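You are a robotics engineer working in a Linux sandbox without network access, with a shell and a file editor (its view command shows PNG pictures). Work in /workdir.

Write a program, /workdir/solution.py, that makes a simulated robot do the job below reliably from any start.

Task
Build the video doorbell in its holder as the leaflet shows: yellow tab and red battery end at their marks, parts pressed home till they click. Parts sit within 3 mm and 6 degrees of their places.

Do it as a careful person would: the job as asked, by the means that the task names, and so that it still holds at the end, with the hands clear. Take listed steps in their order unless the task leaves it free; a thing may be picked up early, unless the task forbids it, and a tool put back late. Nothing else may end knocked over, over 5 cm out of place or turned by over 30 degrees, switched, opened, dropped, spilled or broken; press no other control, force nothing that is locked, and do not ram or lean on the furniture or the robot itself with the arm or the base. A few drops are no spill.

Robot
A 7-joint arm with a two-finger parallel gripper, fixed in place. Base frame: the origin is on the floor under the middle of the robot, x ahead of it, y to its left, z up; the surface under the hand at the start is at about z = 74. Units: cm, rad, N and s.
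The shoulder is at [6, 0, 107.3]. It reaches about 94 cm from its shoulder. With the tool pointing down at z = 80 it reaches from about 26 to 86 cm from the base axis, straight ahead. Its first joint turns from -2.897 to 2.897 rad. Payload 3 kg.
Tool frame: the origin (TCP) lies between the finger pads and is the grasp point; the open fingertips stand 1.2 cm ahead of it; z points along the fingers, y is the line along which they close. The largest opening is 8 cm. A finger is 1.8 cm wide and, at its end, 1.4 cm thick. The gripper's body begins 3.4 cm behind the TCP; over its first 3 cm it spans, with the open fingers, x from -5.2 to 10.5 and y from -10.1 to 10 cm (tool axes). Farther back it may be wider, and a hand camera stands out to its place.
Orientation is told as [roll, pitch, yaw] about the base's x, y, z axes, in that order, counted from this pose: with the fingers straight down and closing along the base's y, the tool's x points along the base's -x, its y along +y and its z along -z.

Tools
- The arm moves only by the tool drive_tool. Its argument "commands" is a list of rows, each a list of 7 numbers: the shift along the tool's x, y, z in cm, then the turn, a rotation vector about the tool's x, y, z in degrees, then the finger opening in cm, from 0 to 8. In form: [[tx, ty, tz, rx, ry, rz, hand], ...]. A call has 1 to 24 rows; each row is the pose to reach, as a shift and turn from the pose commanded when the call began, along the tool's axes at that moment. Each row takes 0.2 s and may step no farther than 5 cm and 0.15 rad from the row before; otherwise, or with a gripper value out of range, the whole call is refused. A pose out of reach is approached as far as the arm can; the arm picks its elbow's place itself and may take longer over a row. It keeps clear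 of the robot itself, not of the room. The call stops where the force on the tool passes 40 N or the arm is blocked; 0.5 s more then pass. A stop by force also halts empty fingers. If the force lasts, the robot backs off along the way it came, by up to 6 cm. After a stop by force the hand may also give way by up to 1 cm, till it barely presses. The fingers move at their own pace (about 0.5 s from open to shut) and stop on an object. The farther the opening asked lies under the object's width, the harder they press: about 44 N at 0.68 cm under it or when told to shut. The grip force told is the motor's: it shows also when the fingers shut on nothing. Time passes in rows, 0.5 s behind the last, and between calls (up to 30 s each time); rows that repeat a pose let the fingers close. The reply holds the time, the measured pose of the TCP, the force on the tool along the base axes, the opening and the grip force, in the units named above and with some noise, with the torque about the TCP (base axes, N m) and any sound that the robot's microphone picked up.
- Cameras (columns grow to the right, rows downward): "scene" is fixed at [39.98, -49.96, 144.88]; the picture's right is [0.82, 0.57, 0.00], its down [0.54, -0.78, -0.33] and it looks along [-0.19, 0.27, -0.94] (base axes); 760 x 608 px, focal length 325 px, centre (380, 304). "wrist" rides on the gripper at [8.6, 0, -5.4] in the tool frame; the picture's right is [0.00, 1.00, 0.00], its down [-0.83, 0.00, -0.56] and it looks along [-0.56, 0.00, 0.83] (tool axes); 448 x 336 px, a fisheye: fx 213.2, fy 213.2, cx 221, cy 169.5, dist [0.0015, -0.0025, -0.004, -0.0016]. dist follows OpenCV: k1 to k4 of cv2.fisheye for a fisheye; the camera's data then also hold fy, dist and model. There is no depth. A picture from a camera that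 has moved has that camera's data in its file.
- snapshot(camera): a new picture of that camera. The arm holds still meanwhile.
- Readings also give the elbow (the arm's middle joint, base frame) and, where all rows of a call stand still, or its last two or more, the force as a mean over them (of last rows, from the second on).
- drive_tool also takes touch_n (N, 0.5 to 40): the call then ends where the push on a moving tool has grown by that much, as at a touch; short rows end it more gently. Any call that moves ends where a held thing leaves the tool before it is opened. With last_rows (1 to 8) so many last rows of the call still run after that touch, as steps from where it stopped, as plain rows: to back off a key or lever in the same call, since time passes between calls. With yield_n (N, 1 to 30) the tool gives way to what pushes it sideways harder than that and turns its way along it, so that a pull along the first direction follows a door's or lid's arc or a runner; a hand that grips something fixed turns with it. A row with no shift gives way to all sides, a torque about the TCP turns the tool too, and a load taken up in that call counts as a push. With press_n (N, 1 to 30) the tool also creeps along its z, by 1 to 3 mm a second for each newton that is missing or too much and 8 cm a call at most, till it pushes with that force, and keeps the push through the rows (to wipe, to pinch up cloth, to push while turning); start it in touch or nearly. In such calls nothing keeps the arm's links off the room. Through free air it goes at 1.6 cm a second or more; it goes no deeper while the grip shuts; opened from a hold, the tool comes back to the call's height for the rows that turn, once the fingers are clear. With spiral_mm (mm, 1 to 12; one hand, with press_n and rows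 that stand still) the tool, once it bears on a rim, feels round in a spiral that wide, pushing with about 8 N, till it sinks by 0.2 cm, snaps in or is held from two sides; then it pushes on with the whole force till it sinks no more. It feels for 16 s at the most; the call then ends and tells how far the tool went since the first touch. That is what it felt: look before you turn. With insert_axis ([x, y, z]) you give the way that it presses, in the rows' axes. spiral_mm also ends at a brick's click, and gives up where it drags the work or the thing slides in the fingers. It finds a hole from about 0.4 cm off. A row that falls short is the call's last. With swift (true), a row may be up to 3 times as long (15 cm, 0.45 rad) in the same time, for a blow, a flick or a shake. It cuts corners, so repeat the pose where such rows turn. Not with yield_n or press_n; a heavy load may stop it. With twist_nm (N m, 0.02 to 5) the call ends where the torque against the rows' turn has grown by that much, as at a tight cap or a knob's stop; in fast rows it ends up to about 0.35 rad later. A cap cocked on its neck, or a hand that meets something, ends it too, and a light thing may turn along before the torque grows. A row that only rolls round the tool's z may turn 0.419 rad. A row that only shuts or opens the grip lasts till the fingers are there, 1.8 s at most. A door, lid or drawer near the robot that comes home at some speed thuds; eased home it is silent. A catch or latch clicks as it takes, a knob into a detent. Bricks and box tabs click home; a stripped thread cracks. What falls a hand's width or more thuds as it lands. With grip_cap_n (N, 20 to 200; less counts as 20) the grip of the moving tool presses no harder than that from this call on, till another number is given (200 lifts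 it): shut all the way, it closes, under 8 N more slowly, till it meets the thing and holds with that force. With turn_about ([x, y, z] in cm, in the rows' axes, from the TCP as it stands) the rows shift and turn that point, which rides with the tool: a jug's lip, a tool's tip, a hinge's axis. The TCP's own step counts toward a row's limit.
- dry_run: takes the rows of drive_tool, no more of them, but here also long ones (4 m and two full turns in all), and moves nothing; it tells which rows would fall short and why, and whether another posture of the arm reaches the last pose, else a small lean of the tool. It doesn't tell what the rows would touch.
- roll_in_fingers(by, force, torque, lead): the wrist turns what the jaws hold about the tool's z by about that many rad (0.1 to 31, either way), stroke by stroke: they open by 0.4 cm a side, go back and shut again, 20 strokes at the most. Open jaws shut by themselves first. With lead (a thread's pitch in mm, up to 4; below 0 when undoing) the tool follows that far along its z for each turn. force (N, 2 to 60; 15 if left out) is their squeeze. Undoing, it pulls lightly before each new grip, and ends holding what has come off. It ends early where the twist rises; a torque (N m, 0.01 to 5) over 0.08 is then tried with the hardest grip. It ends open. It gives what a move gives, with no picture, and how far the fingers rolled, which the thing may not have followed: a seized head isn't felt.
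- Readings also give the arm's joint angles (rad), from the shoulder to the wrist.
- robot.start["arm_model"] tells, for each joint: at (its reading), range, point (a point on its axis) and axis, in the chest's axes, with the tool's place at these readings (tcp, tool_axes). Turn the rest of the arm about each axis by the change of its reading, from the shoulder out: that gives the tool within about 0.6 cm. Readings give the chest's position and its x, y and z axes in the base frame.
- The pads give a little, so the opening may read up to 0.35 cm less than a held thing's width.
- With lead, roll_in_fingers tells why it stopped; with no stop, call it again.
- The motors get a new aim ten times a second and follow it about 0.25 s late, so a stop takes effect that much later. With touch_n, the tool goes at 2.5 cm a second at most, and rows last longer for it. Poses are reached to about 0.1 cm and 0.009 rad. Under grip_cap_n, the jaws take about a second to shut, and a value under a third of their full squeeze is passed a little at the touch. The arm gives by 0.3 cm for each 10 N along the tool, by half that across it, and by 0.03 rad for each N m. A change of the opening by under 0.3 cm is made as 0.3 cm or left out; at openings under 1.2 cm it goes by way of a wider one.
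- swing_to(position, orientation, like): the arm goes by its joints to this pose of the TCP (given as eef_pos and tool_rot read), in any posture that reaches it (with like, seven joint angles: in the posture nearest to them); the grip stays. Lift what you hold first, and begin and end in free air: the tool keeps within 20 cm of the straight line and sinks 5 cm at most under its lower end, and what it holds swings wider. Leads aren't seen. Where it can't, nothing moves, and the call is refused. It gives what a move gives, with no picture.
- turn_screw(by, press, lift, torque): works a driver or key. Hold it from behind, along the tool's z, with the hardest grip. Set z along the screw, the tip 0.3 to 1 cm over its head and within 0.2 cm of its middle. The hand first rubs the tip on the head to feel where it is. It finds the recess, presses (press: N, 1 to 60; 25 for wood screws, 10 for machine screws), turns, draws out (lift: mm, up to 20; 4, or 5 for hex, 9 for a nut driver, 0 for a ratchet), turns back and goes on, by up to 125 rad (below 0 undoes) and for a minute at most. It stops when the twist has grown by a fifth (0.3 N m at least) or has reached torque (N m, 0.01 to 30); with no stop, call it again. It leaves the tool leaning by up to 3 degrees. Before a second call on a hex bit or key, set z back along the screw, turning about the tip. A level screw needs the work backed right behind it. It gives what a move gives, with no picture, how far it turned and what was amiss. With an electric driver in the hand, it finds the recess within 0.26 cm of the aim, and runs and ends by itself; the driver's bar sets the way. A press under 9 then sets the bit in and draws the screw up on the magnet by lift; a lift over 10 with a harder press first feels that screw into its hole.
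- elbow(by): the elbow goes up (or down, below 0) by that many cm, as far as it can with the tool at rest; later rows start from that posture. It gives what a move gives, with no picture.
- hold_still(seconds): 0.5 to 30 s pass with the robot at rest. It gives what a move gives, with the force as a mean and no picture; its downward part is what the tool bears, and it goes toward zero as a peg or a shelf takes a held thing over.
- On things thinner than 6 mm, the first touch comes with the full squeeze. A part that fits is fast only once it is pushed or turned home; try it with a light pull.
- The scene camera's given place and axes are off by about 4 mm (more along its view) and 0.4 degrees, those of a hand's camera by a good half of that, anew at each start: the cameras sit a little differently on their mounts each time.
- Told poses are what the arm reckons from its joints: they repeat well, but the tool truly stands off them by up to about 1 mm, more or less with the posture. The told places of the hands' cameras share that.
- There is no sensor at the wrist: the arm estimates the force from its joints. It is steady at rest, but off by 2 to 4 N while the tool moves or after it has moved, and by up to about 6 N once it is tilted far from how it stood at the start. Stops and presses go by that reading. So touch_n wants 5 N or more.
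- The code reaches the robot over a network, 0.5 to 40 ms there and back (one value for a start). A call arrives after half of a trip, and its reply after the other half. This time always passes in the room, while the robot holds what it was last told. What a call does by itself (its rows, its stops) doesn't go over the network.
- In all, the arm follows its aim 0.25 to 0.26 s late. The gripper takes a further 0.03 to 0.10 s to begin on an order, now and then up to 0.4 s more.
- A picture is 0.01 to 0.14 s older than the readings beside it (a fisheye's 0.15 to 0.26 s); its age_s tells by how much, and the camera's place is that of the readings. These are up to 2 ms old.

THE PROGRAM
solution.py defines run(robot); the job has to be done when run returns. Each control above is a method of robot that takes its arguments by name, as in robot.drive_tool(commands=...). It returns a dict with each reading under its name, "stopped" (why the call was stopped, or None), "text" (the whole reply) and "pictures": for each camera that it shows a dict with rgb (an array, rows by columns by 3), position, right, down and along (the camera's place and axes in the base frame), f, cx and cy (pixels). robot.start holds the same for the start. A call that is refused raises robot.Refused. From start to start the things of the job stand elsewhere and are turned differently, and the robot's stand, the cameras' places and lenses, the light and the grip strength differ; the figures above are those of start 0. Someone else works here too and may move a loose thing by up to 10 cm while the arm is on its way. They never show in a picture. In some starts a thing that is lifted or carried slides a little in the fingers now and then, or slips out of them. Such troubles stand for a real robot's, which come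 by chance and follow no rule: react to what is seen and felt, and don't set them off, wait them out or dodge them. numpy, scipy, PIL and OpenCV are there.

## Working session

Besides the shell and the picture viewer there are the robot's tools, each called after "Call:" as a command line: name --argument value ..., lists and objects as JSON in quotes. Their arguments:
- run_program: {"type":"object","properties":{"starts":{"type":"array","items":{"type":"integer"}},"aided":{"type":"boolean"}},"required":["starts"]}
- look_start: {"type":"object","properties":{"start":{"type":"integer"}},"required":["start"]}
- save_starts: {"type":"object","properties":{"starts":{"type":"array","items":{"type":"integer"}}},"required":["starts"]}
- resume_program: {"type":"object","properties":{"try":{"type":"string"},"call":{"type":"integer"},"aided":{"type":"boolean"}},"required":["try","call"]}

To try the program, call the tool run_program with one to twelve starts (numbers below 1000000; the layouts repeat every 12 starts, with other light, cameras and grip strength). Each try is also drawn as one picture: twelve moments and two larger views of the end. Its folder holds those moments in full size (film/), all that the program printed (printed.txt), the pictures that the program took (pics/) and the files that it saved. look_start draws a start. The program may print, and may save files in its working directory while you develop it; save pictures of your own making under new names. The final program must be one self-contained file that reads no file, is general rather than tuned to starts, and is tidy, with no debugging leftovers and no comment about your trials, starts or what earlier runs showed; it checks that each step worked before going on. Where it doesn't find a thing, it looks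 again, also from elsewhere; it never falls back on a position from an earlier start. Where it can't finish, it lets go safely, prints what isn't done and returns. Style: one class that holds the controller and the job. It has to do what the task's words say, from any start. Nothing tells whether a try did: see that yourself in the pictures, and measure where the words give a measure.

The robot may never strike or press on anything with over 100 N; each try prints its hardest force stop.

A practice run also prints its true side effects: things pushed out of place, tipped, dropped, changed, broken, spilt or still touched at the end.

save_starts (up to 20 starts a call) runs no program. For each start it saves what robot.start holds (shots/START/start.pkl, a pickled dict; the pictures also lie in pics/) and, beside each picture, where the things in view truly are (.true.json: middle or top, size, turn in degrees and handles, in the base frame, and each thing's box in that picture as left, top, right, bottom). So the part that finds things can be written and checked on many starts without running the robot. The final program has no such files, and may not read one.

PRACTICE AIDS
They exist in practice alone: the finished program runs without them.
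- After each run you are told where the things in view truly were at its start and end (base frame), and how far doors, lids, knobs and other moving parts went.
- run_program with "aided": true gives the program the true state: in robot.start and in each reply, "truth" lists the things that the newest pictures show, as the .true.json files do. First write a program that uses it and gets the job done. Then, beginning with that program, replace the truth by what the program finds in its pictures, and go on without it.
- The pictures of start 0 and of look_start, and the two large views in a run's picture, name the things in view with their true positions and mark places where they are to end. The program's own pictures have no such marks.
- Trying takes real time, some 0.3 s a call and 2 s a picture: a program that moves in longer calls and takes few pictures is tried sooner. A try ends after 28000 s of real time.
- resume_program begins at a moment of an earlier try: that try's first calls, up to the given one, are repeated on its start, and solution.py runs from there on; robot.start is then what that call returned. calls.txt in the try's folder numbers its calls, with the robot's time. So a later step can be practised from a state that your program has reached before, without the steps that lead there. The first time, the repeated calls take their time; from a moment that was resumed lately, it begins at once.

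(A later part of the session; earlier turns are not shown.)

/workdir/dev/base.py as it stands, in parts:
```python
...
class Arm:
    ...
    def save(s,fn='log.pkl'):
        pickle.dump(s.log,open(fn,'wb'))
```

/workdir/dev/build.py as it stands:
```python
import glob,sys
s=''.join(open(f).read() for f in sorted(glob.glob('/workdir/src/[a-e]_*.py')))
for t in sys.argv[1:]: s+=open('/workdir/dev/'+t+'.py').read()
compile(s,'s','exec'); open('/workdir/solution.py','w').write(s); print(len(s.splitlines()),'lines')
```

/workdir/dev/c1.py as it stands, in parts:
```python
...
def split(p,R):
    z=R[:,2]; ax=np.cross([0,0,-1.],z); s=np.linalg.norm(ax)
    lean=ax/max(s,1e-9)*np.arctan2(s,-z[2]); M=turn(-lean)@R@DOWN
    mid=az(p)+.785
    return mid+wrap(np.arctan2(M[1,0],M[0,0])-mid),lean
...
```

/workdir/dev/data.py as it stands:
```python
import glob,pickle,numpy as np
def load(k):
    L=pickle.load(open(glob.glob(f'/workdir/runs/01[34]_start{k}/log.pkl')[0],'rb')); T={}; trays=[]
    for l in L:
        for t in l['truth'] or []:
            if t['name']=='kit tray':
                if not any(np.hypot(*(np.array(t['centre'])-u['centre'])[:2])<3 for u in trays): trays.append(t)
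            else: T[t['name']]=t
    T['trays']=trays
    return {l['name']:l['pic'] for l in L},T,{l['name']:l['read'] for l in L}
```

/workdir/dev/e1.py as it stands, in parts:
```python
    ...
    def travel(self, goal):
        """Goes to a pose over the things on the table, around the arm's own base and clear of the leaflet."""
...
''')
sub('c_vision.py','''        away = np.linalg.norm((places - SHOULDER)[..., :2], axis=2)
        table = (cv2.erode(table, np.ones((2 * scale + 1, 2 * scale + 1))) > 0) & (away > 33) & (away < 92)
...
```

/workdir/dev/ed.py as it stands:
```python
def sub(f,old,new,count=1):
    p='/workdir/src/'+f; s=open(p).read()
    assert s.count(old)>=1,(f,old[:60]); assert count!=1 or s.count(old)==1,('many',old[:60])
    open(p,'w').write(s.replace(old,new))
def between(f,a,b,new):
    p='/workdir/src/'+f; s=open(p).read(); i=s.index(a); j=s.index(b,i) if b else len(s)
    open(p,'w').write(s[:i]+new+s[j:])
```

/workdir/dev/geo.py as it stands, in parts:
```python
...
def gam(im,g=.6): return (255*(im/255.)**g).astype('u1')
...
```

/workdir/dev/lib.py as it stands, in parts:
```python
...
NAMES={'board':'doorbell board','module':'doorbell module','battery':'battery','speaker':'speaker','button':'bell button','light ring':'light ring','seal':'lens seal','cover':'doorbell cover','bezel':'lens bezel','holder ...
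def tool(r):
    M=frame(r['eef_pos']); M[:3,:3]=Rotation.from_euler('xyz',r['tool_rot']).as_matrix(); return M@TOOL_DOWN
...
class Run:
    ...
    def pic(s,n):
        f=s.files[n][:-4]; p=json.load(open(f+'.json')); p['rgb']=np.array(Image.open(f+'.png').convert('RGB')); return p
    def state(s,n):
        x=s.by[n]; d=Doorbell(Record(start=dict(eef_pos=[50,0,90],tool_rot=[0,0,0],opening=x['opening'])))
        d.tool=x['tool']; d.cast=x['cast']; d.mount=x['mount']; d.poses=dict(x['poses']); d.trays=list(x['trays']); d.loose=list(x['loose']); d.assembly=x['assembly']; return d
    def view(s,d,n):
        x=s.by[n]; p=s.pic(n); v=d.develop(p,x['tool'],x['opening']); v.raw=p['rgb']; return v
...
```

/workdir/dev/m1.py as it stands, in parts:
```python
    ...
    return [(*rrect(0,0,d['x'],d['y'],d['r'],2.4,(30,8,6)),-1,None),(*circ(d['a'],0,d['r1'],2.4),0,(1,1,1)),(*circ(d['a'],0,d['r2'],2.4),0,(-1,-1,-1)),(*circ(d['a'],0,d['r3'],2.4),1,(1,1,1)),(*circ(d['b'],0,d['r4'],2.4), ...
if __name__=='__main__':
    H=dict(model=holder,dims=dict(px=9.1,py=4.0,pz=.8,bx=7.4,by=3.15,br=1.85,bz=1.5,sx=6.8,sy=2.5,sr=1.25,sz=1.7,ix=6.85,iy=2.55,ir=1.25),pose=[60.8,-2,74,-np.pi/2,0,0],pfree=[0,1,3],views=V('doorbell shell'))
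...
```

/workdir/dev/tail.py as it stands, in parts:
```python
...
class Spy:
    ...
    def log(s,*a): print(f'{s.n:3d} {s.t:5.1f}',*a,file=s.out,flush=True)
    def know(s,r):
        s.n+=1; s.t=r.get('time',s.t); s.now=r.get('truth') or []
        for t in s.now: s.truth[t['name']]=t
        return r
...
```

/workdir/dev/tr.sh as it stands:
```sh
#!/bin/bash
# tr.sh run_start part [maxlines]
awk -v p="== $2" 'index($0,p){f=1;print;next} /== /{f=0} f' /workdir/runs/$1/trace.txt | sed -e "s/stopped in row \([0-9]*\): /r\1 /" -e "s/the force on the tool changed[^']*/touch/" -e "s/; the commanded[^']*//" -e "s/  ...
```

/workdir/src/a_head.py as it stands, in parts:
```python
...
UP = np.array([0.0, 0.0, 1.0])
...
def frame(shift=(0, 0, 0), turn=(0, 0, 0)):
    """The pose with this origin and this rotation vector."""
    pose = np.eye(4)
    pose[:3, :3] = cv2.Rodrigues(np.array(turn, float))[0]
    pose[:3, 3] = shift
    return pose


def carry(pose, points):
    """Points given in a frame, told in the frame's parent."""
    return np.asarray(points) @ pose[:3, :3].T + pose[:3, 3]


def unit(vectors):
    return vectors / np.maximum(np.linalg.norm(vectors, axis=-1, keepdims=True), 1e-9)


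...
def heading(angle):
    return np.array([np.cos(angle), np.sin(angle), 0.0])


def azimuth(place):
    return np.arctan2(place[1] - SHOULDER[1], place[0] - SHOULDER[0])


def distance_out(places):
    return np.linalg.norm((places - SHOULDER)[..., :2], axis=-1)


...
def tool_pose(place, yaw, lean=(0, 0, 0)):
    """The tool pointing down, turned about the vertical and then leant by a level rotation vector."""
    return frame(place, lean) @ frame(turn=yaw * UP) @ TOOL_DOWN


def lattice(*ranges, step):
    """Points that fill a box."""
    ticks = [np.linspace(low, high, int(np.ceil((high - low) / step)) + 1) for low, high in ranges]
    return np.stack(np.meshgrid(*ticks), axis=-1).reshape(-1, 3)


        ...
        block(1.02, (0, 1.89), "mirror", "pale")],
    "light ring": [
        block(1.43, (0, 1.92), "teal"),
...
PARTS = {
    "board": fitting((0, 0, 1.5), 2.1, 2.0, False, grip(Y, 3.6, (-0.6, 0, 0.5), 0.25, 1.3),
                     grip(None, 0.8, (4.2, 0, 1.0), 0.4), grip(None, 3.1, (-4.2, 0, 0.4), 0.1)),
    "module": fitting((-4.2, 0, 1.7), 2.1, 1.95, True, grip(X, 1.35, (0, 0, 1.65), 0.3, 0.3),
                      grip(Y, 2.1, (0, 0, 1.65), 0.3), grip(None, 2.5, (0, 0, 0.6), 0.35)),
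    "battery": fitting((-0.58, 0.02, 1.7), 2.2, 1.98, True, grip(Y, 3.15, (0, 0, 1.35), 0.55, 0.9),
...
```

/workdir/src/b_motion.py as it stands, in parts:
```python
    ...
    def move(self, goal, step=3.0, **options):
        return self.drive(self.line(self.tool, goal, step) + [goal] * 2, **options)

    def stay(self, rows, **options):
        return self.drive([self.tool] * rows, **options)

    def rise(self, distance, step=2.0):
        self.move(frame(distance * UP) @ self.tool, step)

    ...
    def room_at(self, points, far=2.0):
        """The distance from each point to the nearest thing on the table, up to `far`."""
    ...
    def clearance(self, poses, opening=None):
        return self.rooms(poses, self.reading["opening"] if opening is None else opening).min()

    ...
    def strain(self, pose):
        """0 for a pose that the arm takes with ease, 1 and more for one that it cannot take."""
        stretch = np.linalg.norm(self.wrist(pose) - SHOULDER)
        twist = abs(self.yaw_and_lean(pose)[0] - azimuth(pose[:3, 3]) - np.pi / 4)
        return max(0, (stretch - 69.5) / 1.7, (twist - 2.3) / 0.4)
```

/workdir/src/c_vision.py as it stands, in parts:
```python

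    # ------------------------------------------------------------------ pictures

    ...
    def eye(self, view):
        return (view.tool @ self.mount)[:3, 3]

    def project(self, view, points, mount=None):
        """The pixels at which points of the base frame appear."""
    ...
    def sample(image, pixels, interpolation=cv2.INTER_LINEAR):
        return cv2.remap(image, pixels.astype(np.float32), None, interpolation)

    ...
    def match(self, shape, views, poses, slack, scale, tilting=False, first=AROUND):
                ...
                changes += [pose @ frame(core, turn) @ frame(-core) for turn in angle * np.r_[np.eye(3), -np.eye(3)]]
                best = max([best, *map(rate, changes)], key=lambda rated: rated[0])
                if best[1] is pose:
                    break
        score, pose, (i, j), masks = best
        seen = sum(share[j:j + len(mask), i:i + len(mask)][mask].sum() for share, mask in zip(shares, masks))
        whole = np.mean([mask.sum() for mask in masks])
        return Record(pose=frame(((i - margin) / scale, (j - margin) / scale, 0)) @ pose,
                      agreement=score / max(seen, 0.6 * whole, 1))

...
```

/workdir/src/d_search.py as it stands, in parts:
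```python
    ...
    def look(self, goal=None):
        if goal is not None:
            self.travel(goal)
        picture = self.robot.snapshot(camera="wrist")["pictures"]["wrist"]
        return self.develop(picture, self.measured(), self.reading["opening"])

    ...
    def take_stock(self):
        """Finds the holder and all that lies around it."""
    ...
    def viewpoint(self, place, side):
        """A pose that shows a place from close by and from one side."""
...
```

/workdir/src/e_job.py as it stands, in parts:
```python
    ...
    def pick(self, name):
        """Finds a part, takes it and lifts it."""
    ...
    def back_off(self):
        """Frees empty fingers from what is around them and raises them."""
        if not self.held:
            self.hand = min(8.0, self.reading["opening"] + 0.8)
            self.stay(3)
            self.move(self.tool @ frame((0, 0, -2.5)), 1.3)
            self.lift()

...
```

```bash
cd /workdir/dev; python sm.py 019; ./tr.sh 019_start38 speaker 8;  ./tr.sh 019_start40 speaker 30; ./tr.sh 019_start45 button 6; ./tr.sh 019_start46 speaker 14
```

```text
019_start36 565.7s boa:D mod:Dp bat:Dsp spe:nDs but:D lig:D sea:D!moved D!slip D cov:Dp bez:Dp
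019_start37 481.6s boa:D mod:Dp bat:D!close Dp spe:D but:D(0.82) lig:D sea:D cov:Dp bez:Dp
019_start38 423.3s boa:nD mod:Dp bat:Dp spe:n!moved n!moved n!moved n!moved n!moved n!moved n!moved n!moved 
019_start39 644.2s boa:?D mod:?#D!slip Dsp bat:nDp spe:nD but:Dp lig:D sea:D cov:D(0.37)!slid Dp bez:Dp
019_start40 828.0s boa:nD mod:nDsp bat:Dsp spe:n!moved n!moved n!moved n!moved Ds but:D!moved nD(0.89)p lig:nD sea:D cov:Dp bez:Dp
019_start41 512.6s boa:nD mod:Dp bat:?Dp spe:D but:Dp lig:D sea:D cov:Dp bez:Dp
019_start42 597.1s boa:nD mod:?#D!slip D(0.51)!slid Dp bat:D!slip ?!sight ?!sight ?!sight #!X ?#!X ?#!X ?#!X ?
019_start43 497.0s boa:D!slip D mod:Dp bat:Dp spe:D but:Dp lig:D!moved D sea:D cov:Dp bez:Dp
019_start44 554.9s boa:D mod:D(0.58)!slid Dsp bat:Dsp spe:D but:D!moved Dp lig:D sea:D cov:Dp bez:?#D!slip Dp
019_start45 385.0s boa:D mod:Dp bat:Dsp spe:Ds but:D!moved D!moved D!moved D!moved D!moved D!moved D!moved D!moved 
019_start46 540.7s boa:nD mod:D!slip Dp bat:nDp spe:n!slip n!moved n!moved n!moved n!moved n!moved n!moved 
019_start47 597.8s boa:D mod:nDp bat:nDp spe:nD but:Dp lig:Ds sea:D cov:Dp bez:Dp
128 245.1 == speaker
132 250.5 inspect [76.4 -3.1] score 24.79 level False z 1.86 tilt 129 [err 0.2 0.0 0.5 y-2 true tilt 0]
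134 265.8 pick direct False cost 10.0 lean 4 pitch 124 strain 0.0 room 0.30 kind 0 [err 0.2 0.0 0.5 y-2 true tilt 0] o 3.5
134 265.8 !! pick the speaker is not where it was
140 271.8 inspect [76.6 -3. ] score 14.69 level False z 2.23 tilt 137 [err 0.0 -0.1 0.8 y3 true tilt 0]
142 287.2 pick direct False cost 9.5 lean 9 pitch 138 strain 0.0 room 0.29 kind 0 [err 0.0 -0.1 0.8 y3 true tilt 0] o 3.27
142 287.2 !! pick the speaker is not where it was
148 294.5 inspect [76.4 -3.1] score 32.06 level False z 2.26 tilt 140 [err 0.0 -0.1 0.8 y-4 true tilt 0]
178 383.8 == speaker
182 388.7 inspect [62.1 18.7] score 1.61 level True z 0.02 tilt 0 [err -0.1 0.0 0.0 y-180 true tilt 0]
184 395.3 rival score 17.49 level False tilt 145
186 411.6 pick direct False cost 10.4 lean 7 pitch 146 strain 0.0 room 0.31 kind 1 [err 0.0 -0.1 0.5 y-179 true tilt 0] o 2.6
186 411.6 !! pick the speaker is not where it was
192 418.4 inspect [62.2 18.6] score 1.60 level True z 0.05 tilt 0 [err -0.1 0.0 0.1 y-180 true tilt 0]
194 424.9 rival score 8.77 level False tilt 135
196 440.2 pick direct False cost 9.0 lean 15 pitch 121 strain 0.0 room 0.30 kind 0 [err -0.1 0.0 0.8 y179 true tilt 0] o 3.8
196 440.2 !! pick the speaker is not where it was
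202 447.2 inspect [62.1 18.7] score 1.57 level True z -0.06 tilt 0 [err -0.1 0.1 -0.0 y180 true tilt 0]
204 453.6 rival score 2.64 level False tilt 130
206 467.8 pick direct False cost 9.2 lean 23 pitch 108 strain 0.0 room 0.34 kind 0 [err -0.2 -0.0 0.8 y179 true tilt 0] o 4.03
206 467.8 !! pick the speaker is not where it was
212 474.8 inspect [62. 18.7] score 1.60 level True z 0.04 tilt 0 [err -0.1 0.0 0.1 y180 true tilt 0]
214 481.0 rival score 10.07 level False tilt 132
216 496.8 pick direct False cost 9.1 lean 18 pitch 117 strain 0.0 room 0.31 kind 1 [err -0.1 -0.1 0.7 y-179 true tilt 0] o 2.44
216 496.8 !! pick the speaker is not where it was
222 503.6 inspect [62.1 18.6] score 1.55 level True z -0.02 tilt 0 [err -0.0 0.1 -0.0 y180 true tilt 0]
224 509.6 rival score 1.60 level True tilt 0
229 520.2 pick direct True cost 0.2 lean 0 pitch 0 strain 0.0 room 0.54 kind 0 [err -0.0 0.1 -0.0 y180 true tilt 0] o 2.18
233 529.9 call insert {'touch_n': 6} ['r9 touch'] F [-1. -0. 0.] z 4.12 o 2.18 
233 529.9 at h 2.11 xy 0.03 0.03 F 0
234 533.9 call insert {'press_n': 10, 'spiral_mm': 4} ['r3 it sank and bears again, or is held from two sides'] F [-1. -1. 0.] z 3.62 o 2.18 
234 533.9 at h 1.61 xy -0.18 -0.01 F 0
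235 535.0 at h 1.61 xy -0.19 -0.00 F 0
235 535.0 insert True
242 542.4 review [true 1.9 -0.3 z1.7 y-180 t0] ['agree 0.53 -0.13 0.03 0.06 |0.4 -0.0 0.1']
137 245.9 == button
141 251.5 inspect [59.6 -7.7] score 1.51 level False z 0.36 tilt 22 [err 0.1 -0.0 -0.1 y0 true tilt 27]
143 260.2 pick direct True cost 0.5 lean 22 pitch 0 strain 0.0 room 0.58 kind 0 [err 0.1 -0.0 -0.1 y0 true tilt 27] o 3.2
143 260.2 !! pick the button is not where it was
149 269.3 inspect [59.6 -7.3] score 1.48 level False z 0.38 tilt 23 [err 0.0 -0.0 -0.0 y0 true tilt 27]
151 278.1 pick direct True cost 0.5 lean 23 pitch 0 strain 0.0 room 0.58 kind 0 [err 0.0 -0.0 -0.0 y0 true tilt 27] o 3.17
164 350.1 == speaker
168 355.7 inspect [39.2 51.2] score 1.57 level True z 0.02 tilt 0 [err -0.0 0.0 0.0 y-179 true tilt 0]
170 372.6 rival score 1.57 level True tilt 0
175 384.4 pick direct False cost 5.3 lean 2 pitch 1 strain 0.0 room 0.31 kind 0 [err -0.0 0.0 0.0 y-179 true tilt 0] o 2.38
175 384.4 put_down
176 386.0 call put_down {} ['r3 the held thing left the tool'] F [0. 1. 1.] z 7.49 o 0.00 
176 386.0 !! put_down the speaker slipped out of the fingers
186 401.2 inspect [38.8 46.6] score 354.48 level False z 1.60 tilt 167 [err 0.0 -0.0 0.3 y95 true tilt 90]
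188 418.4 pick direct False cost 12.5 lean 4 pitch 175 strain 0.0 room 0.30 kind 0 [err 0.0 -0.0 0.3 y95 true tilt 90] o 3.85
188 418.4 !! pick the speaker is not where it was
194 426.5 inspect [34.6 47.1] score 227.80 level False z 0.90 tilt 107 [err 0.0 -0.1 0.2 y92 true tilt 90]
196 442.7 pick direct False cost 12.5 lean 20 pitch 107 strain 0.0 room 0.21 kind 1 [err 0.0 -0.1 0.2 y92 true tilt 90] o 2.71
196 442.7 !! pick the speaker is not where it was
202 449.4 inspect [34.6 47. ] score 344.53 level False z 1.76 tilt 167 [err 0.1 -0.1 0.5 y87 true tilt 90]
```

```bash
cd /workdir/dev; cat > u16.py <<'E'
from lib import *
for f in sorted(sum((glob.glob(f'/workdir/runs/{r}*/log.pkl') for r in sys.argv[1:]),[])):
    R=Run(f.split('/')[-2]); C=R.calls
    for i,c in enumerate(C):
        if c[4]['stopped'] and 'left the tool' in c[4]['stopped']:
            g=[x for x in C[:i] if 'grip_cap_n' in x[3]][-1]
            S=[x for x in R.shots if x['n']>c[0]]; name=S[0]['name']
            t=[t for x in S[:6] for t in x['truth'] if t['name']==NAMES[name]]
            p0,p1=np.array(g[4]['eef_pos']),np.array(c[4]['eef_pos']); h=S[0]['poses']['holder']
            print(f.split('/')[-2],name,c[1],c[4]['stopped'][:18],'of',c[2],'dt %.1f'%(c[4]['time']-g[4]['time']),'moved %.1f up %.1f'%(np.linalg.norm((p1-p0)[:2]),(p1-p0)[2]),'to holder %.0f'%np.linalg.norm((p0-h[:3,3])[:2]), t and ('fell %.1f from tool %.1f tilt %s'%(np.linalg.norm((t[0]['centre']-p0)[:2]),np.linalg.norm((t[0]['centre']-p1)[:2]),t[0]['tilt'])))
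print(t[0])
E
python u16.py 016 018 019
```

```text
016_start27 module insert stopped in row 3:  of 24 dt 2.5 moved 1.1 up 5.5 to holder 10 fell 0.1 from tool 1.0 tilt 0
016_start27 battery insert stopped in row 5:  of 9 dt 2.9 moved 11.4 up 5.3 to holder 18 fell 8.4 from tool 3.2 tilt 0
016_start35 board insert stopped in row 3:  of 24 dt 2.5 moved 0.9 up 5.4 to holder 10 fell 0.6 from tool 0.8 tilt 0
019_start36 seal insert stopped in row 9:  of 14 dt 3.7 moved 8.2 up 5.4 to holder 13 fell 4.9 from tool 3.6 tilt 0
019_start39 module pick stopped in row 4:  of 5 dt 1.2 moved 0.0 up 5.4 to holder 10 fell 0.2 from tool 0.1 tilt 0
019_start42 module pick stopped in row 4:  of 5 dt 1.2 moved 0.1 up 4.5 to holder 23 fell 0.0 from tool 0.1 tilt 0
019_start42 battery insert stopped in row 17: of 18 dt 5.2 moved 36.1 up 4.8 to holder 37 fell 37.6 from tool 1.5 tilt 177
019_start43 board insert stopped in row 11: of 19 dt 4.0 moved 15.0 up 3.8 to holder 26 fell 13.6 from tool 1.4 tilt 13
019_start44 bezel pick stopped in row 5:  of 5 dt 1.6 moved 0.0 up 5.0 to holder 15 fell 0.1 from tool 0.1 tilt 0
019_start46 module insert stopped in row 15: of 23 dt 5.0 moved 9.7 up 5.6 to holder 17 fell 8.3 from tool 1.4 tilt 0
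019_start46 speaker put_down stopped in row 3:  of 10 dt 3.1 moved 4.5 up 5.5 to holder 10 fell 6.2 from tool 4.2 tilt 90
{'name': 'speaker', 'centre': [34.6, 47.1, 74.5], 'size': [1.1, 2.3, 1.6], 'yaw': 53.0, 'tilt': 90, 'foot_top_z': [74.0, 75.1]}
```

```bash
cd /workdir/dev; ./tr.sh 019_start42 battery 24; python - <<'E'
from lib import *
R=Run('019_start42'); S=[x for x in R.shots if x['name']=='battery']; print([(x['n'],x['tag']) for x in S[:8]])
a=[x for x in S if x['tag']=='inspect'][2:4]
R2=Run('019_start46'); S2=[x for x in R2.shots if x['name']=='speaker' and x['tag']=='inspect'][4:6]
ims=[R.pic(x['n'])['rgb'] for x in a]+[R2.pic(x['n'])['rgb'] for x in S2]
Image.fromarray(np.vstack([np.hstack(ims[:2]),np.hstack(ims[2:])])).save('/workdir/v/a.png')
E
```

```text
136 281.3 == battery
140 285.4 inspect [21. 70.2] score 2.05 level True z 0.82 tilt 0 [err -0.0 0.1 0.1 y0 true tilt 0]
142 291.6 rival score 1.80 level True tilt 0
147 304.5 pick direct True cost 0.1 lean 0 pitch 0 strain 0.0 room 0.53 kind 0 [err -0.0 0.1 0.1 y0 true tilt 0] o 3.09
148 308.2 call insert {} ['r17 the held thing left the tool'] F [-1. 5. 2.] z 7.63 o 0.00 
148 308.2 !! insert the battery slipped out of the fingers
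154 316.6 inspect [47.5 45.6] None
178 351.6 inspect [51.2 47.2] None
202 383.9 inspect [49.6 48.5] None
202 383.9 pick o 7.99
202 383.9 !! pick the battery is not in sight
228 421.4 inspect [50.6 47.8] None
252 453.2 inspect [49.6 48.5] None
252 453.2 pick o 7.99
252 453.2 !! pick the battery is not in sight
278 490.4 inspect [51.2 47.2] None
302 521.8 inspect [49.6 48.5] None
302 521.8 pick o 7.99
302 521.8 !! pick the battery is not in sight
328 558.3 inspect [51.2 47.2] None
333 565.0 call survey {} ["row 2 (row 2: the arm would meet the robot's body; short by 3.8 cm and 0.105 rad)"] F [2. 1. 2.] z 21.94 o 7.99 
333 565.0 !! survey the arm was stopped on its way
333 565.0 pick o 7.99
335 566.8 call {} ["row 1 (row 1: the arm would meet the robot's body; short by 1.1 cm and 0.0 rad)"] F [ 3. 2. -1.] z 22.15 o 7.99 
[(138, 'inspect'), (140, 'inspect'), (142, 'pick'), (146, 'pick'), (152, 'inspect'), (154, 'inspect'), (156, 'survey'), (158, 'survey')]
```

View /workdir/v/a.png

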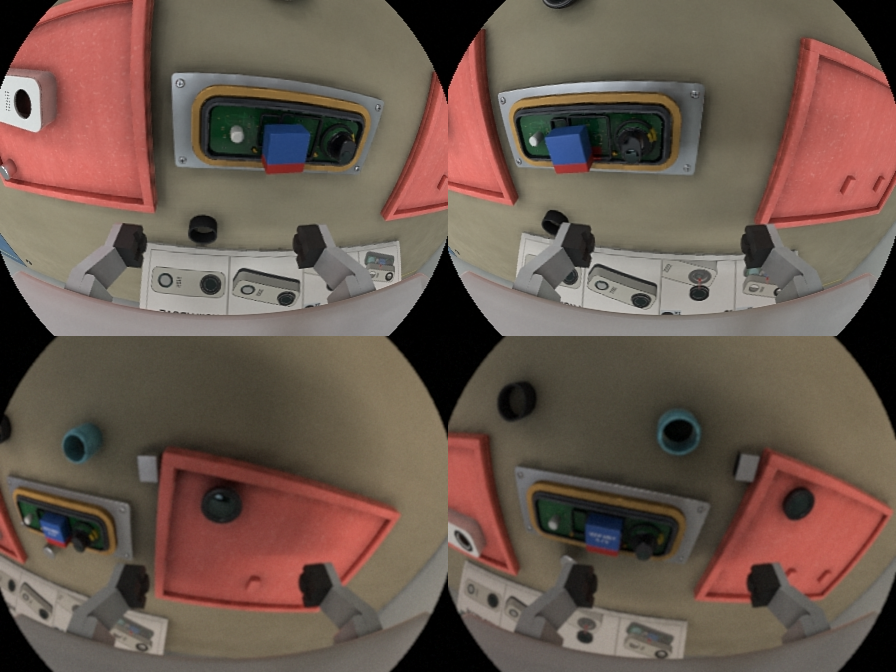

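```bash
cd /workdir/dev; python - <<'E'
from lib import *
R=Run('019_start42')
for n,tag,rows,o,r in R.calls:
    if n in (3,5,7,9,11,13,15,17,19,21,23,155,157,163,179,181,187,203,229,253,279,303,305,311,321,327,329,331,333,335,337):
        p=np.array(r['eef_pos']); print(n,tag,'r %.1f az %.0f z %.0f'%(distance_out(p),np.degrees(azimuth(p)),p[2]),r['joint angles'],r['elbow'])
print(R.calls[0][4].keys())
import glob
lo=[]
for f in sorted(glob.glob('/workdir/runs/019*/log.pkl')):
    R=Run(f.split('/')[-2]); J=np.array([c[4]['joint angles'] for c in R.calls]); print(f.split('/')[-2],J.min(0).round(2),J.max(0).round(2), 'away %.0f'%distance_out(R.shots[-1]['poses']['holder'][:3,3]))
E
```

```text
155 survey r 40.5 az -5 z 96 [0.489, -0.298, -0.6, 2.663, -0.246, 0.745, 0.183] [5.7, -5.41, 139.49]
157 survey r 40.6 az 22 z 96 [0.775, -0.274, -0.408, 2.667, -0.164, 0.731, 0.126] [7.39, -3.22, 139.79]
163 survey r 40.6 az 99 z 96 [1.562, -0.251, 0.178, 2.663, 0.065, 0.731, -0.045] [4.5, 0.02, 139.89]
179 survey r 36.5 az 6 z 96 [0.642, -0.438, -0.579, 2.779, -0.337, 0.77, 0.248] [3.0, -7.9, 138.79]
181 survey r 36.6 az 33 z 96 [0.955, -0.41, -0.41, 2.782, -0.232, 0.752, 0.171] [5.39, -6.48, 139.29]
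187 survey r 36.5 az 88 z 96 [1.581, -0.384, -0.045, 2.791, -0.026, 0.731, 0.019] [6.39, -4.19, 139.7]
203  r 67.4 az 53 z 84 [1.192, 0.693, -0.302, 1.696, 0.272, 0.796, -0.075] [18.01, 23.51, 126.59]
229 survey r 36.6 az 6 z 96 [0.853, -0.517, -0.805, 2.766, -0.508, 0.815, 0.375] [3.49, -11.9, 137.61]
253  r 67.5 az 53 z 85 [1.34, 0.735, -0.473, 1.688, 0.424, 0.824, -0.157] [15.78, 25.11, 125.81]
279 survey r 36.7 az 6 z 96 [0.998, -0.6, -0.949, 2.749, -0.641, 0.883, 0.476] [4.1, -15.3, 136.11]
303  r 67.4 az 53 z 85 [1.454, 0.78, -0.613, 1.684, 0.567, 0.859, -0.239] [13.91, 26.31, 125.0]
305 survey r 40.7 az -5 z 96 [0.99, -0.524, -1.115, 2.63, -0.632, 0.859, 0.457] [5.19, -14.6, 136.49]
311 survey r 40.6 az 73 z 96 [1.962, -0.328, -0.721, 2.66, -0.316, 0.757, 0.229] [12.7, -1.89, 139.2]
321 survey r 61.6 az 27 z 96 [1.323, 0.52, -0.949, 1.909, 0.508, 0.977, -0.33] [17.4, 17.62, 132.39]
327 inspect r 67.6 az 51 z 84 [1.445, 0.805, -0.648, 1.669, 0.6, 0.878, -0.257] [14.39, 26.5, 124.51]
329 survey r 36.6 az 6 z 96 [2.442, 0.555, -2.272, 2.761, 0.565, 0.845, -0.417] [0.81, 12.61, 136.99]
331 survey r 36.5 az 33 z 96 [2.831, 0.606, -2.187, 2.754, 0.646, 0.876, -0.475] [-5.3, 10.7, 136.0]
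333 survey r 36.5 az 34 z 96 [2.845, 0.613, -2.182, 2.756, 0.653, 0.881, -0.478] [-5.7, 10.6, 135.89]
335  r 36.5 az 34 z 96 [2.847, 0.618, -2.187, 2.752, 0.653, 0.888, -0.478] [-5.92, 10.61, 135.8]
dict_keys(['stopped', 'text', 'time', 'eef_pos', 'tool_rot', 'force', 'mean force', 'wrist_torque', 'opening', 'grasp_force', 'joint angles', 'elbow', "joints allow a turn about the tool's z of", 'chest position', 'chest axes'])
019_start36 [-1.78 -0.44 -0.25  1.19 -0.66  0.06 -2.91] [-0.46  1.07  0.74  2.8   0.42  1.02  1.36] away 58
019_start37 [-0.64 -0.56 -0.72  1.26 -0.42 -0.   -3.04] [0.91 0.98 0.48 2.9  0.61 0.97 1.28] away 55
019_start38 [-0.29 -0.43 -0.95  1.1  -0.48  0.16 -3.29] [0.93 1.1  0.09 2.68 0.79 1.09 1.03] away 61
019_start39 [ 0.1  -0.3  -0.41  0.86 -0.73 -0.41 -2.7 ] [1.44 1.25 0.74 2.71 0.27 1.21 1.52] away 62
019_start40 [-0.74 -0.18 -0.48  0.86 -0.92 -0.21 -2.66] [0.77 1.24 1.07 2.92 0.39 1.24 1.56] away 66
019_start41 [-0.53 -0.62 -0.93  1.58 -0.55  0.01 -3.22] [1.01 0.95 0.13 2.87 0.78 0.88 1.1 ] away 55
019_start42 [ 0.33 -0.6  -2.27  1.34 -0.64  0.11 -2.81] [2.86 1.   0.51 2.79 0.73 1.04 1.42] away 62
019_start43 [ 0.17 -0.28 -0.35  1.07 -0.58  0.24 -2.74] [1.29 1.1  0.7  2.67 0.27 1.08 1.51] away 62
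019_start44 [-0.9  -0.53 -0.47  1.5  -0.65  0.03 -2.89] [0.76 0.87 0.9  2.88 0.39 0.86 1.54] away 55
019_start45 [-1.57 -0.59 -0.13  1.43 -0.8   0.23 -2.58] [0.56 1.06 1.35 2.88 0.49 0.96 1.67] away 55
019_start46 [ 0.08 -0.27 -0.4   0.86 -2.14  0.19 -2.81] [1.33 1.41 0.96 2.66 0.26 1.23 1.65] away 62
019_start47 [ 0.41 -0.33 -0.75  1.11 -0.33  0.28 -3.03] [1.62 1.06 0.4  2.67 0.64 1.05 1.21] away 62
```

```bash
cd /workdir/dev; cat > drop.py <<'E'

class Drop(Dev):
    def build(s):
        s.take_stock(); holder=s.poses['holder'][:3,3]; out=azimuth(holder)
        rng=np.random.default_rng(int(abs(s.robot.start['truth'][0]['centre'][0])*1000+abs(s.robot.start['pictures']['wrist']['position'][0])*1e4))
        print('j',s.reading['joint angles'],s.reading['time']); r=s.spy.know(s.spy.r.elbow(by=10)); print('j',r['joint angles'],r['time'],r['stopped'],np.subtract(r['eef_pos'],s.reading['eef_pos']).round(2))
        for name in ['speaker','button','battery','light ring','module','bezel','seal']:
            s.name=name; s.log('==',name)
            try:
                s.pitch=rng.choice([0,.4]); s.pick(name)
                spots=carry(frame(holder,out*UP),lattice((-19,-9),(-24,24),(0.5,0.5),step=1.5))
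                spot=spots[np.argmax(s.room_at(spots,7)-.02*np.linalg.norm(spots-holder,axis=1))]
                az=azimuth(spot); s.travel(tool_pose(spot+12*UP,az))
                lean=1.35+s.pitch*1.2; yaw=az+np.pi/2
                best=None
                for yaw in az+np.array([np.pi/2,np.pi*.75,np.pi/4,-np.pi/2,np.pi]):
                    for sg in (1,-1):
                        g=tool_pose(spot+6.5*UP,yaw,sg*lean*heading(yaw+np.pi/2))
                        if g[2,0]>0 and s.strain(g)<.3:
                            c=s.clearance([g])
                            if best is None or c>best[0]+.05: best=(c,g)
                g=best[1]; s.move(frame(7*UP)@g); s.move(g); name=s.held.name; s.hand=s.held.opening+1; s.held=None; s.stay(5); s.rise(8); s.hand=8
                s.move(tool_pose(spot+14*UP,az)); s.spy.tag='x'; s.look()
                t=s.spy.truth[NAMES[name]]; place=np.array(t['centre']); s.poses[name]=frame((*place[:2],74)); print(name,round(lean,1),t['tilt'],t['foot_top_z'],round(np.linalg.norm((place-spot)[:2]),1))
                s.spy.tag='top'
                for side in (6,-6): s.look(s.viewpoint(place,side))
                s.hand=4.5; s.look(tool_pose(place+7*UP,azimuth(place)+rng.uniform(-1,1.5)))
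            except RuntimeError as e: print(name,e); s.back_off()
    def grasp(s,name,number,flip,dep):
        if getattr(s,'pitch',0) and not np.any(dep[1:-1]):
            for sg in (1,-1):
                d=np.array(dep,float); d[1]=sg*s.pitch; g=super().grasp(name,number,flip,d)
                if g.tool[2,0]<0: g.cost-=4; return g
        return super().grasp(name,number,flip,dep)
def run(robot):
    d=Drop(robot)
    try: d.build()
    except Exception: print(traceback.format_exc()[-700:])
    pickle.dump((d.shots,d.spy.calls),open('log.pkl','wb'))
E
cat > e3.py <<'E'
from ed import *
sub('c_vision.py','agreement=score / max(seen, 0.6 * whole, 1))','agreement=score / max(seen, 0.6 * whole, 0.3 * np.prod(shape[0].half) * 4 * scale ** 2 * len(views)))')
E
python e3.py; python build.py tail drop
```

```text
1322 lines
```

Call:
run_program --starts '[37,41,44,43]' --aided true

```text
start 37: the program ran to its end; ended at 398 s after 214 calls; force stops 0; side effects: none; picture: runs/020_start37/film.png
truly, at the start (base frame, cm): doorbell board middle [61.0, 21.8, 75.5], turned 67.0 degrees; speaker middle [59.7, 31.2, 75.6], turned -26.0 degrees; light ring middle [75.7, -21.5, 75.2], turned -11.0 degrees; lens seal middle [57.7, -30.6, 75.6], turned 38.0 degrees; doorbell module middle [48.3, -0.7, 75.0], turned 48.0 degrees; battery middle [42.2, 27.5, 74.8], turned -134.0 degrees; bell button middle [39.5, -6.3, 74.9], turned 95.0 degrees; doorbell cover middle [64.4, -25.3, 76.0], turned -93.0 degrees; lens bezel middle [63.0, 14.9, 75.3], turned -104.0 degrees; kit tray middle [62.0, 22.3, 74.8], turned -89.0 degrees; doorbell shell middle [60.8, -2.0, 75.4], turned -90.0 degrees; leaflet middle [85.7, 9.5, 87.3], turned -88.0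 degrees
truly, at the end (base frame, cm): doorbell board middle [61.0, 21.7, 75.5], turned 68.0 degrees; speaker middle [46.7, 6.3, 75.1], turned 150.0 degrees; light ring middle [47.6, -11.9, 75.2], turned 117.0 degrees; lens seal middle [43.0, -10.1, 75.5], turned -98.0 degrees; doorbell module middle [41.9, -4.1, 75.0], turned -162.0 degrees; battery middle [44.6, 16.8, 74.8], turned 111.0 degrees; bell button middle [45.4, -8.6, 74.9], turned -179.0 degrees; doorbell cover middle [64.4, -25.3, 76.0], turned -93.0 degrees; lens bezel middle [43.5, -22.3, 74.5], turned 7.0 degrees; doorbell shell middle [60.8, -2.0, 75.4], turned -90.0 degrees; kit tray middle [60.8, -26.5, 74.8], turned -90.0 degrees; kit tray middle [62.0, 22.2, 74.8], turned -89.0 degrees
j [-0.344, 0.417, 0.29, 2.232, -0.232, 0.511, -3.023] 45.2
j [-0.344, 0.417, 0.29, 2.232, -0.232, 0.511, -3.023] 55.9 None [0. 0. 0.]
speaker 1.4 90 [74.0, 76.3] 2.2
button 1.8 180 [74.0, 75.9] 0.5
battery 1.4 180 [74.0, 75.7] 1.8
light ring 1.4 0 [74.0, 76.4] 3.5
module 1.8 0 [74.0, 76.0] 2.8
bezel 1.4 0 [74.0, 75.1] 3.1
seal 1.4 90 [73.6, 77.5] 11.3

start 41: the program ran to its end; ended at 264 s after 147 calls; force stops 0; side effects: none; picture: runs/020_start41/film.png
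truly, at the start (base frame, cm): doorbell board middle [68.5, 9.5, 76.4], turned -96.0 degrees; speaker middle [45.7, 25.9, 74.8], turned 47.0 degrees; light ring middle [36.0, -31.0, 75.2], turned 8.0 degrees; lens seal middle [42.8, -26.4, 74.8], turned 163.0 degrees; doorbell module middle [48.3, -10.1, 75.0], turned 129.0 degrees; battery middle [59.7, 30.6, 75.6], turned 6.0 degrees; bell button middle [46.7, -4.2, 74.9], turned -20.0 degrees; doorbell cover middle [65.4, -31.8, 76.0], turned -95.0 degrees; lens bezel middle [60.0, 21.6, 75.3], turned 5.0 degrees; kit tray middle [62.0, 21.0, 74.8], turned -94.0 degrees
truly, at the end (base frame, cm): doorbell board middle [68.5, 9.5, 76.4], turned -96.0 degrees; speaker middle [46.4, 1.5, 74.5], turned 22.0 degrees; light ring middle [36.8, -9.3, 75.2], turned -143.0 degrees; lens seal middle [42.8, -26.4, 74.8], turned 163.0 degrees; doorbell module middle [48.3, -10.1, 75.0], turned 129.0 degrees; battery middle [43.4, 11.9, 74.8], turned -75.0 degrees; bell button middle [43.4, -16.5, 74.9], turned -78.0 degrees; doorbell cover middle [65.4, -31.8, 76.0], turned -95.0 degrees; doorbell shell middle [60.8, -7.0, 75.4], turned -90.0 degrees; kit tray middle [61.8, -32.9, 74.8], turned -92.0 degrees; kit tray middle [62.0, 21.1, 74.8], turned -94.0 degrees; leaflet middle [85.6, -1.1, 87.3], turned -86.0 degrees
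j [-0.253, 0.408, 0.12, 2.222, -0.086, 0.513, -3.22] 47.6
j [-0.253, 0.408, 0.119, 2.222, -0.086, 0.513, -3.218] 58.7 None [0.   0.   0.01]
speaker 1.8 90 [74.0, 75.1] 2.5
button 1.8 180 [74.0, 75.9] 0.4
battery 1.4 180 [74.0, 75.7] 1.7
light ring 1.8 180 [74.0, 76.4] 7.0
module the arm was stopped on its way
bezel the arm was stopped on its way
seal the arm was stopped on its way

start 44: the program ran to its end; ended at 393 s after 207 calls; force stops 1, the hardest at 40 N; side effects: none; picture: runs/020_start44/film.png
truly, at the start (base frame, cm): doorbell board middle [59.4, 23.9, 76.0], turned -9.0 degrees; speaker middle [49.5, 12.6, 74.8], turned 143.0 degrees; light ring middle [47.4, -3.9, 75.2], turned 117.0 degrees; lens seal middle [58.2, -45.3, 74.8], turned -140.0 degrees; doorbell module middle [68.9, 2.4, 75.0], turned 146.0 degrees; battery middle [66.9, 16.5, 75.6], turned -102.0 degrees; bell button middle [50.0, 1.3, 74.9], turned 150.0 degrees; doorbell cover middle [58.4, -25.4, 76.0], turned 154.0 degrees; lens bezel middle [48.7, 7.1, 74.5], turned -21.0 degrees; doorbell shell middle [60.8, -2.0, 75.4], turned -90.0 degrees; kit tray middle [59.9, -25.4, 74.8], turned -90.0 degrees; kit tray middle [64.2, 25.8, 74.8], turned -93.0 degrees; leaflet middle [86.3, -11.0, 87.3], turned -86.0 degrees
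truly, at the end (base frame, cm): doorbell board middle [59.7, 23.9, 76.0], turned -10.0 degrees; speaker middle [43.3, -12.6, 74.8], turned 92.0 degrees; light ring middle [48.8, -4.0, 75.5], turned 178.0 degrees; lens seal middle [43.2, -6.3, 74.8], turned -27.0 degrees; doorbell module middle [47.5, -12.2, 75.2], turned -31.0 degrees; battery middle [41.6, -22.7, 74.8], turned -120.0 degrees; bell button middle [45.4, 19.7, 75.1], turned -137.0 degrees; doorbell cover middle [58.4, -25.4, 76.0], turned 154.0 degrees; lens bezel middle [48.4, 11.7, 74.5], turned 47.0 degrees; doorbell shell middle [60.8, -2.0, 75.4], turned -90.0 degrees; kit tray middle [59.9, -25.4, 74.8], turned -90.0 degrees; kit tray middle [64.2, 25.8, 74.8], turned -93.0 degrees; leaflet middle [86.3, -11.0, 87.3], turned -86.0 degrees
j [-0.555, 0.457, 0.492, 2.22, -0.414, 0.548, -2.892] 45.3
j [-0.333, 0.414, 0.281, 2.232, -0.222, 0.518, -3.025] 56.4 None [-0.04  0.02  0.05]
speaker 1.4 180 [74.0, 75.6] 0.3
button 1.4 90 [73.6, 76.6] 3.5
battery the battery slipped out of the fingers
light ring 1.8 90 [73.7, 77.3] 2.4
module 1.8 111 [73.2, 77.2] 12.3
bezel 1.8 0 [74.0, 75.1] 5.8
seal 1.4 180 [74.0, 75.7] 9.4

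start 43: the program ran to its end; ended at 377 s after 199 calls; force stops 0; side effects: none; picture: runs/020_start43/film.png
truly, at the start (base frame, cm): doorbell board middle [21.8, 48.4, 76.4], turned 81.0 degrees; speaker middle [49.7, 57.4, 74.8], turned 119.0 degrees; light ring middle [76.5, 20.6, 76.0], turned 90.0 degrees; lens seal middle [36.5, 34.5, 74.8], turned -52.0 degrees; doorbell module middle [53.6, 51.1, 75.0], turned 57.0 degrees; battery middle [11.3, 65.4, 74.8], turned 116.0 degrees; bell button middle [40.8, 39.7, 74.9], turned -153.0 degrees; doorbell cover middle [61.3, 18.6, 76.0], turned 156.0 degrees; lens bezel middle [41.3, 66.3, 74.5], turned 179.0 degrees; doorbell shell middle [47.9, 45.1, 75.4], turned -45.0 degrees; kit tray middle [67.0, 22.7, 74.8], turned -15.0 degrees
truly, at the end (base frame, cm): doorbell board middle [21.4, 48.2, 76.3], turned 85.0 degrees; speaker middle [45.6, 31.1, 74.5], turned 12.0 degrees; light ring middle [39.4, 40.6, 75.2], turned -124.0 degrees; lens seal middle [41.9, 29.3, 75.8], turned 179.0 degrees; doorbell module middle [49.7, 34.2, 75.0], turned -69.0 degrees; battery middle [43.3, 22.5, 74.8], turned -16.0 degrees; bell button middle [43.2, 30.1, 75.1], turned 69.0 degrees; doorbell cover middle [61.3, 18.6, 76.0], turned 156.0 degrees; lens bezel middle [45.5, 58.6, 74.5], turned -176.0 degrees; doorbell shell middle [47.9, 45.1, 75.4], turned -45.0 degrees; kit tray middle [67.0, 22.7, 74.8], turned -15.0 degrees; kit tray middle [27.6, 56.8, 74.8], turned -49.0 degrees; leaflet middle [64.4, 68.5, 87.3], turned -44.0 degrees
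j [0.23, 0.665, 0.616, 1.934, -0.574, 0.724, -2.738] 45.8
j [0.555, 0.571, 0.272, 1.957, -0.248, 0.648, -2.941] 58.3 None [-0.08  0.04 -0.03]
speaker 1.4 90 [74.0, 75.1] 0.3
button 1.4 90 [73.6, 76.6] 6.9
battery 1.4 180 [74.0, 75.7] 1.7
light ring 1.4 180 [74.0, 76.4] 1.7
module 1.8 180 [74.0, 76.0] 6.1
bezel the fingers did not close on the bezel as planned
seal 1.4 130 [73.6, 77.9] 6.6
```

```bash
cd /workdir/dev; cat > top.py <<'E'
from lib import *
def cases(runs=('020',)):
    for f in sorted(sum((glob.glob(f'/workdir/runs/{r}*/log.pkl') for r in runs),[])):
        R=Run(f.split('/')[-2]); S=[x for x in R.shots if x['tag']=='top']
        for name in PARTS:
            s=[x for x in S if x['name']==name][:3]
            if len(s)==3:
                t=[t for t in s[0]['truth']+s[1]['truth'] if t['name']==NAMES[name]][0]; yield f.split('/')[-2],R,name,s,t
def crop(d,v,c,half=2.4,n=130):
    o=d.eye(v); z=unit(c-o); r=unit((v.tool@d.mount)[:3,0]-z*(z@(v.tool@d.mount)[:3,0])); dn=np.cross(z,r)
    a,b=np.meshgrid(np.linspace(-half,half,n),np.linspace(-half,half,n))
    return gam(d.sample(v.raw,d.project(v,c+a[...,None]*r+b[...,None]*dn),cv2.INTER_CUBIC),.65).copy()
if __name__=='__main__':
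    ims=[]
    for run,R,name,s,t in sorted(cases(),key=lambda c:(c[2],c[4]['tilt'])):
        d=R.state(s[0]['n']); im=np.hstack([crop(d,R.view(d,x['n']),np.array(t['centre'])) for x in s])
        cv2.putText(im,f"{run[-2:]} {name} {t['tilt']}",(3,12),0,.45,(255,255,0),1); ims.append(im)
    while len(ims)%3: ims.append(0*ims[0])
    Image.fromarray(np.vstack([np.hstack(ims[i:i+3]) for i in range(0,len(ims),3)])).save('/workdir/v/a.png')
E
python top.py
```

```text
(no output)
```

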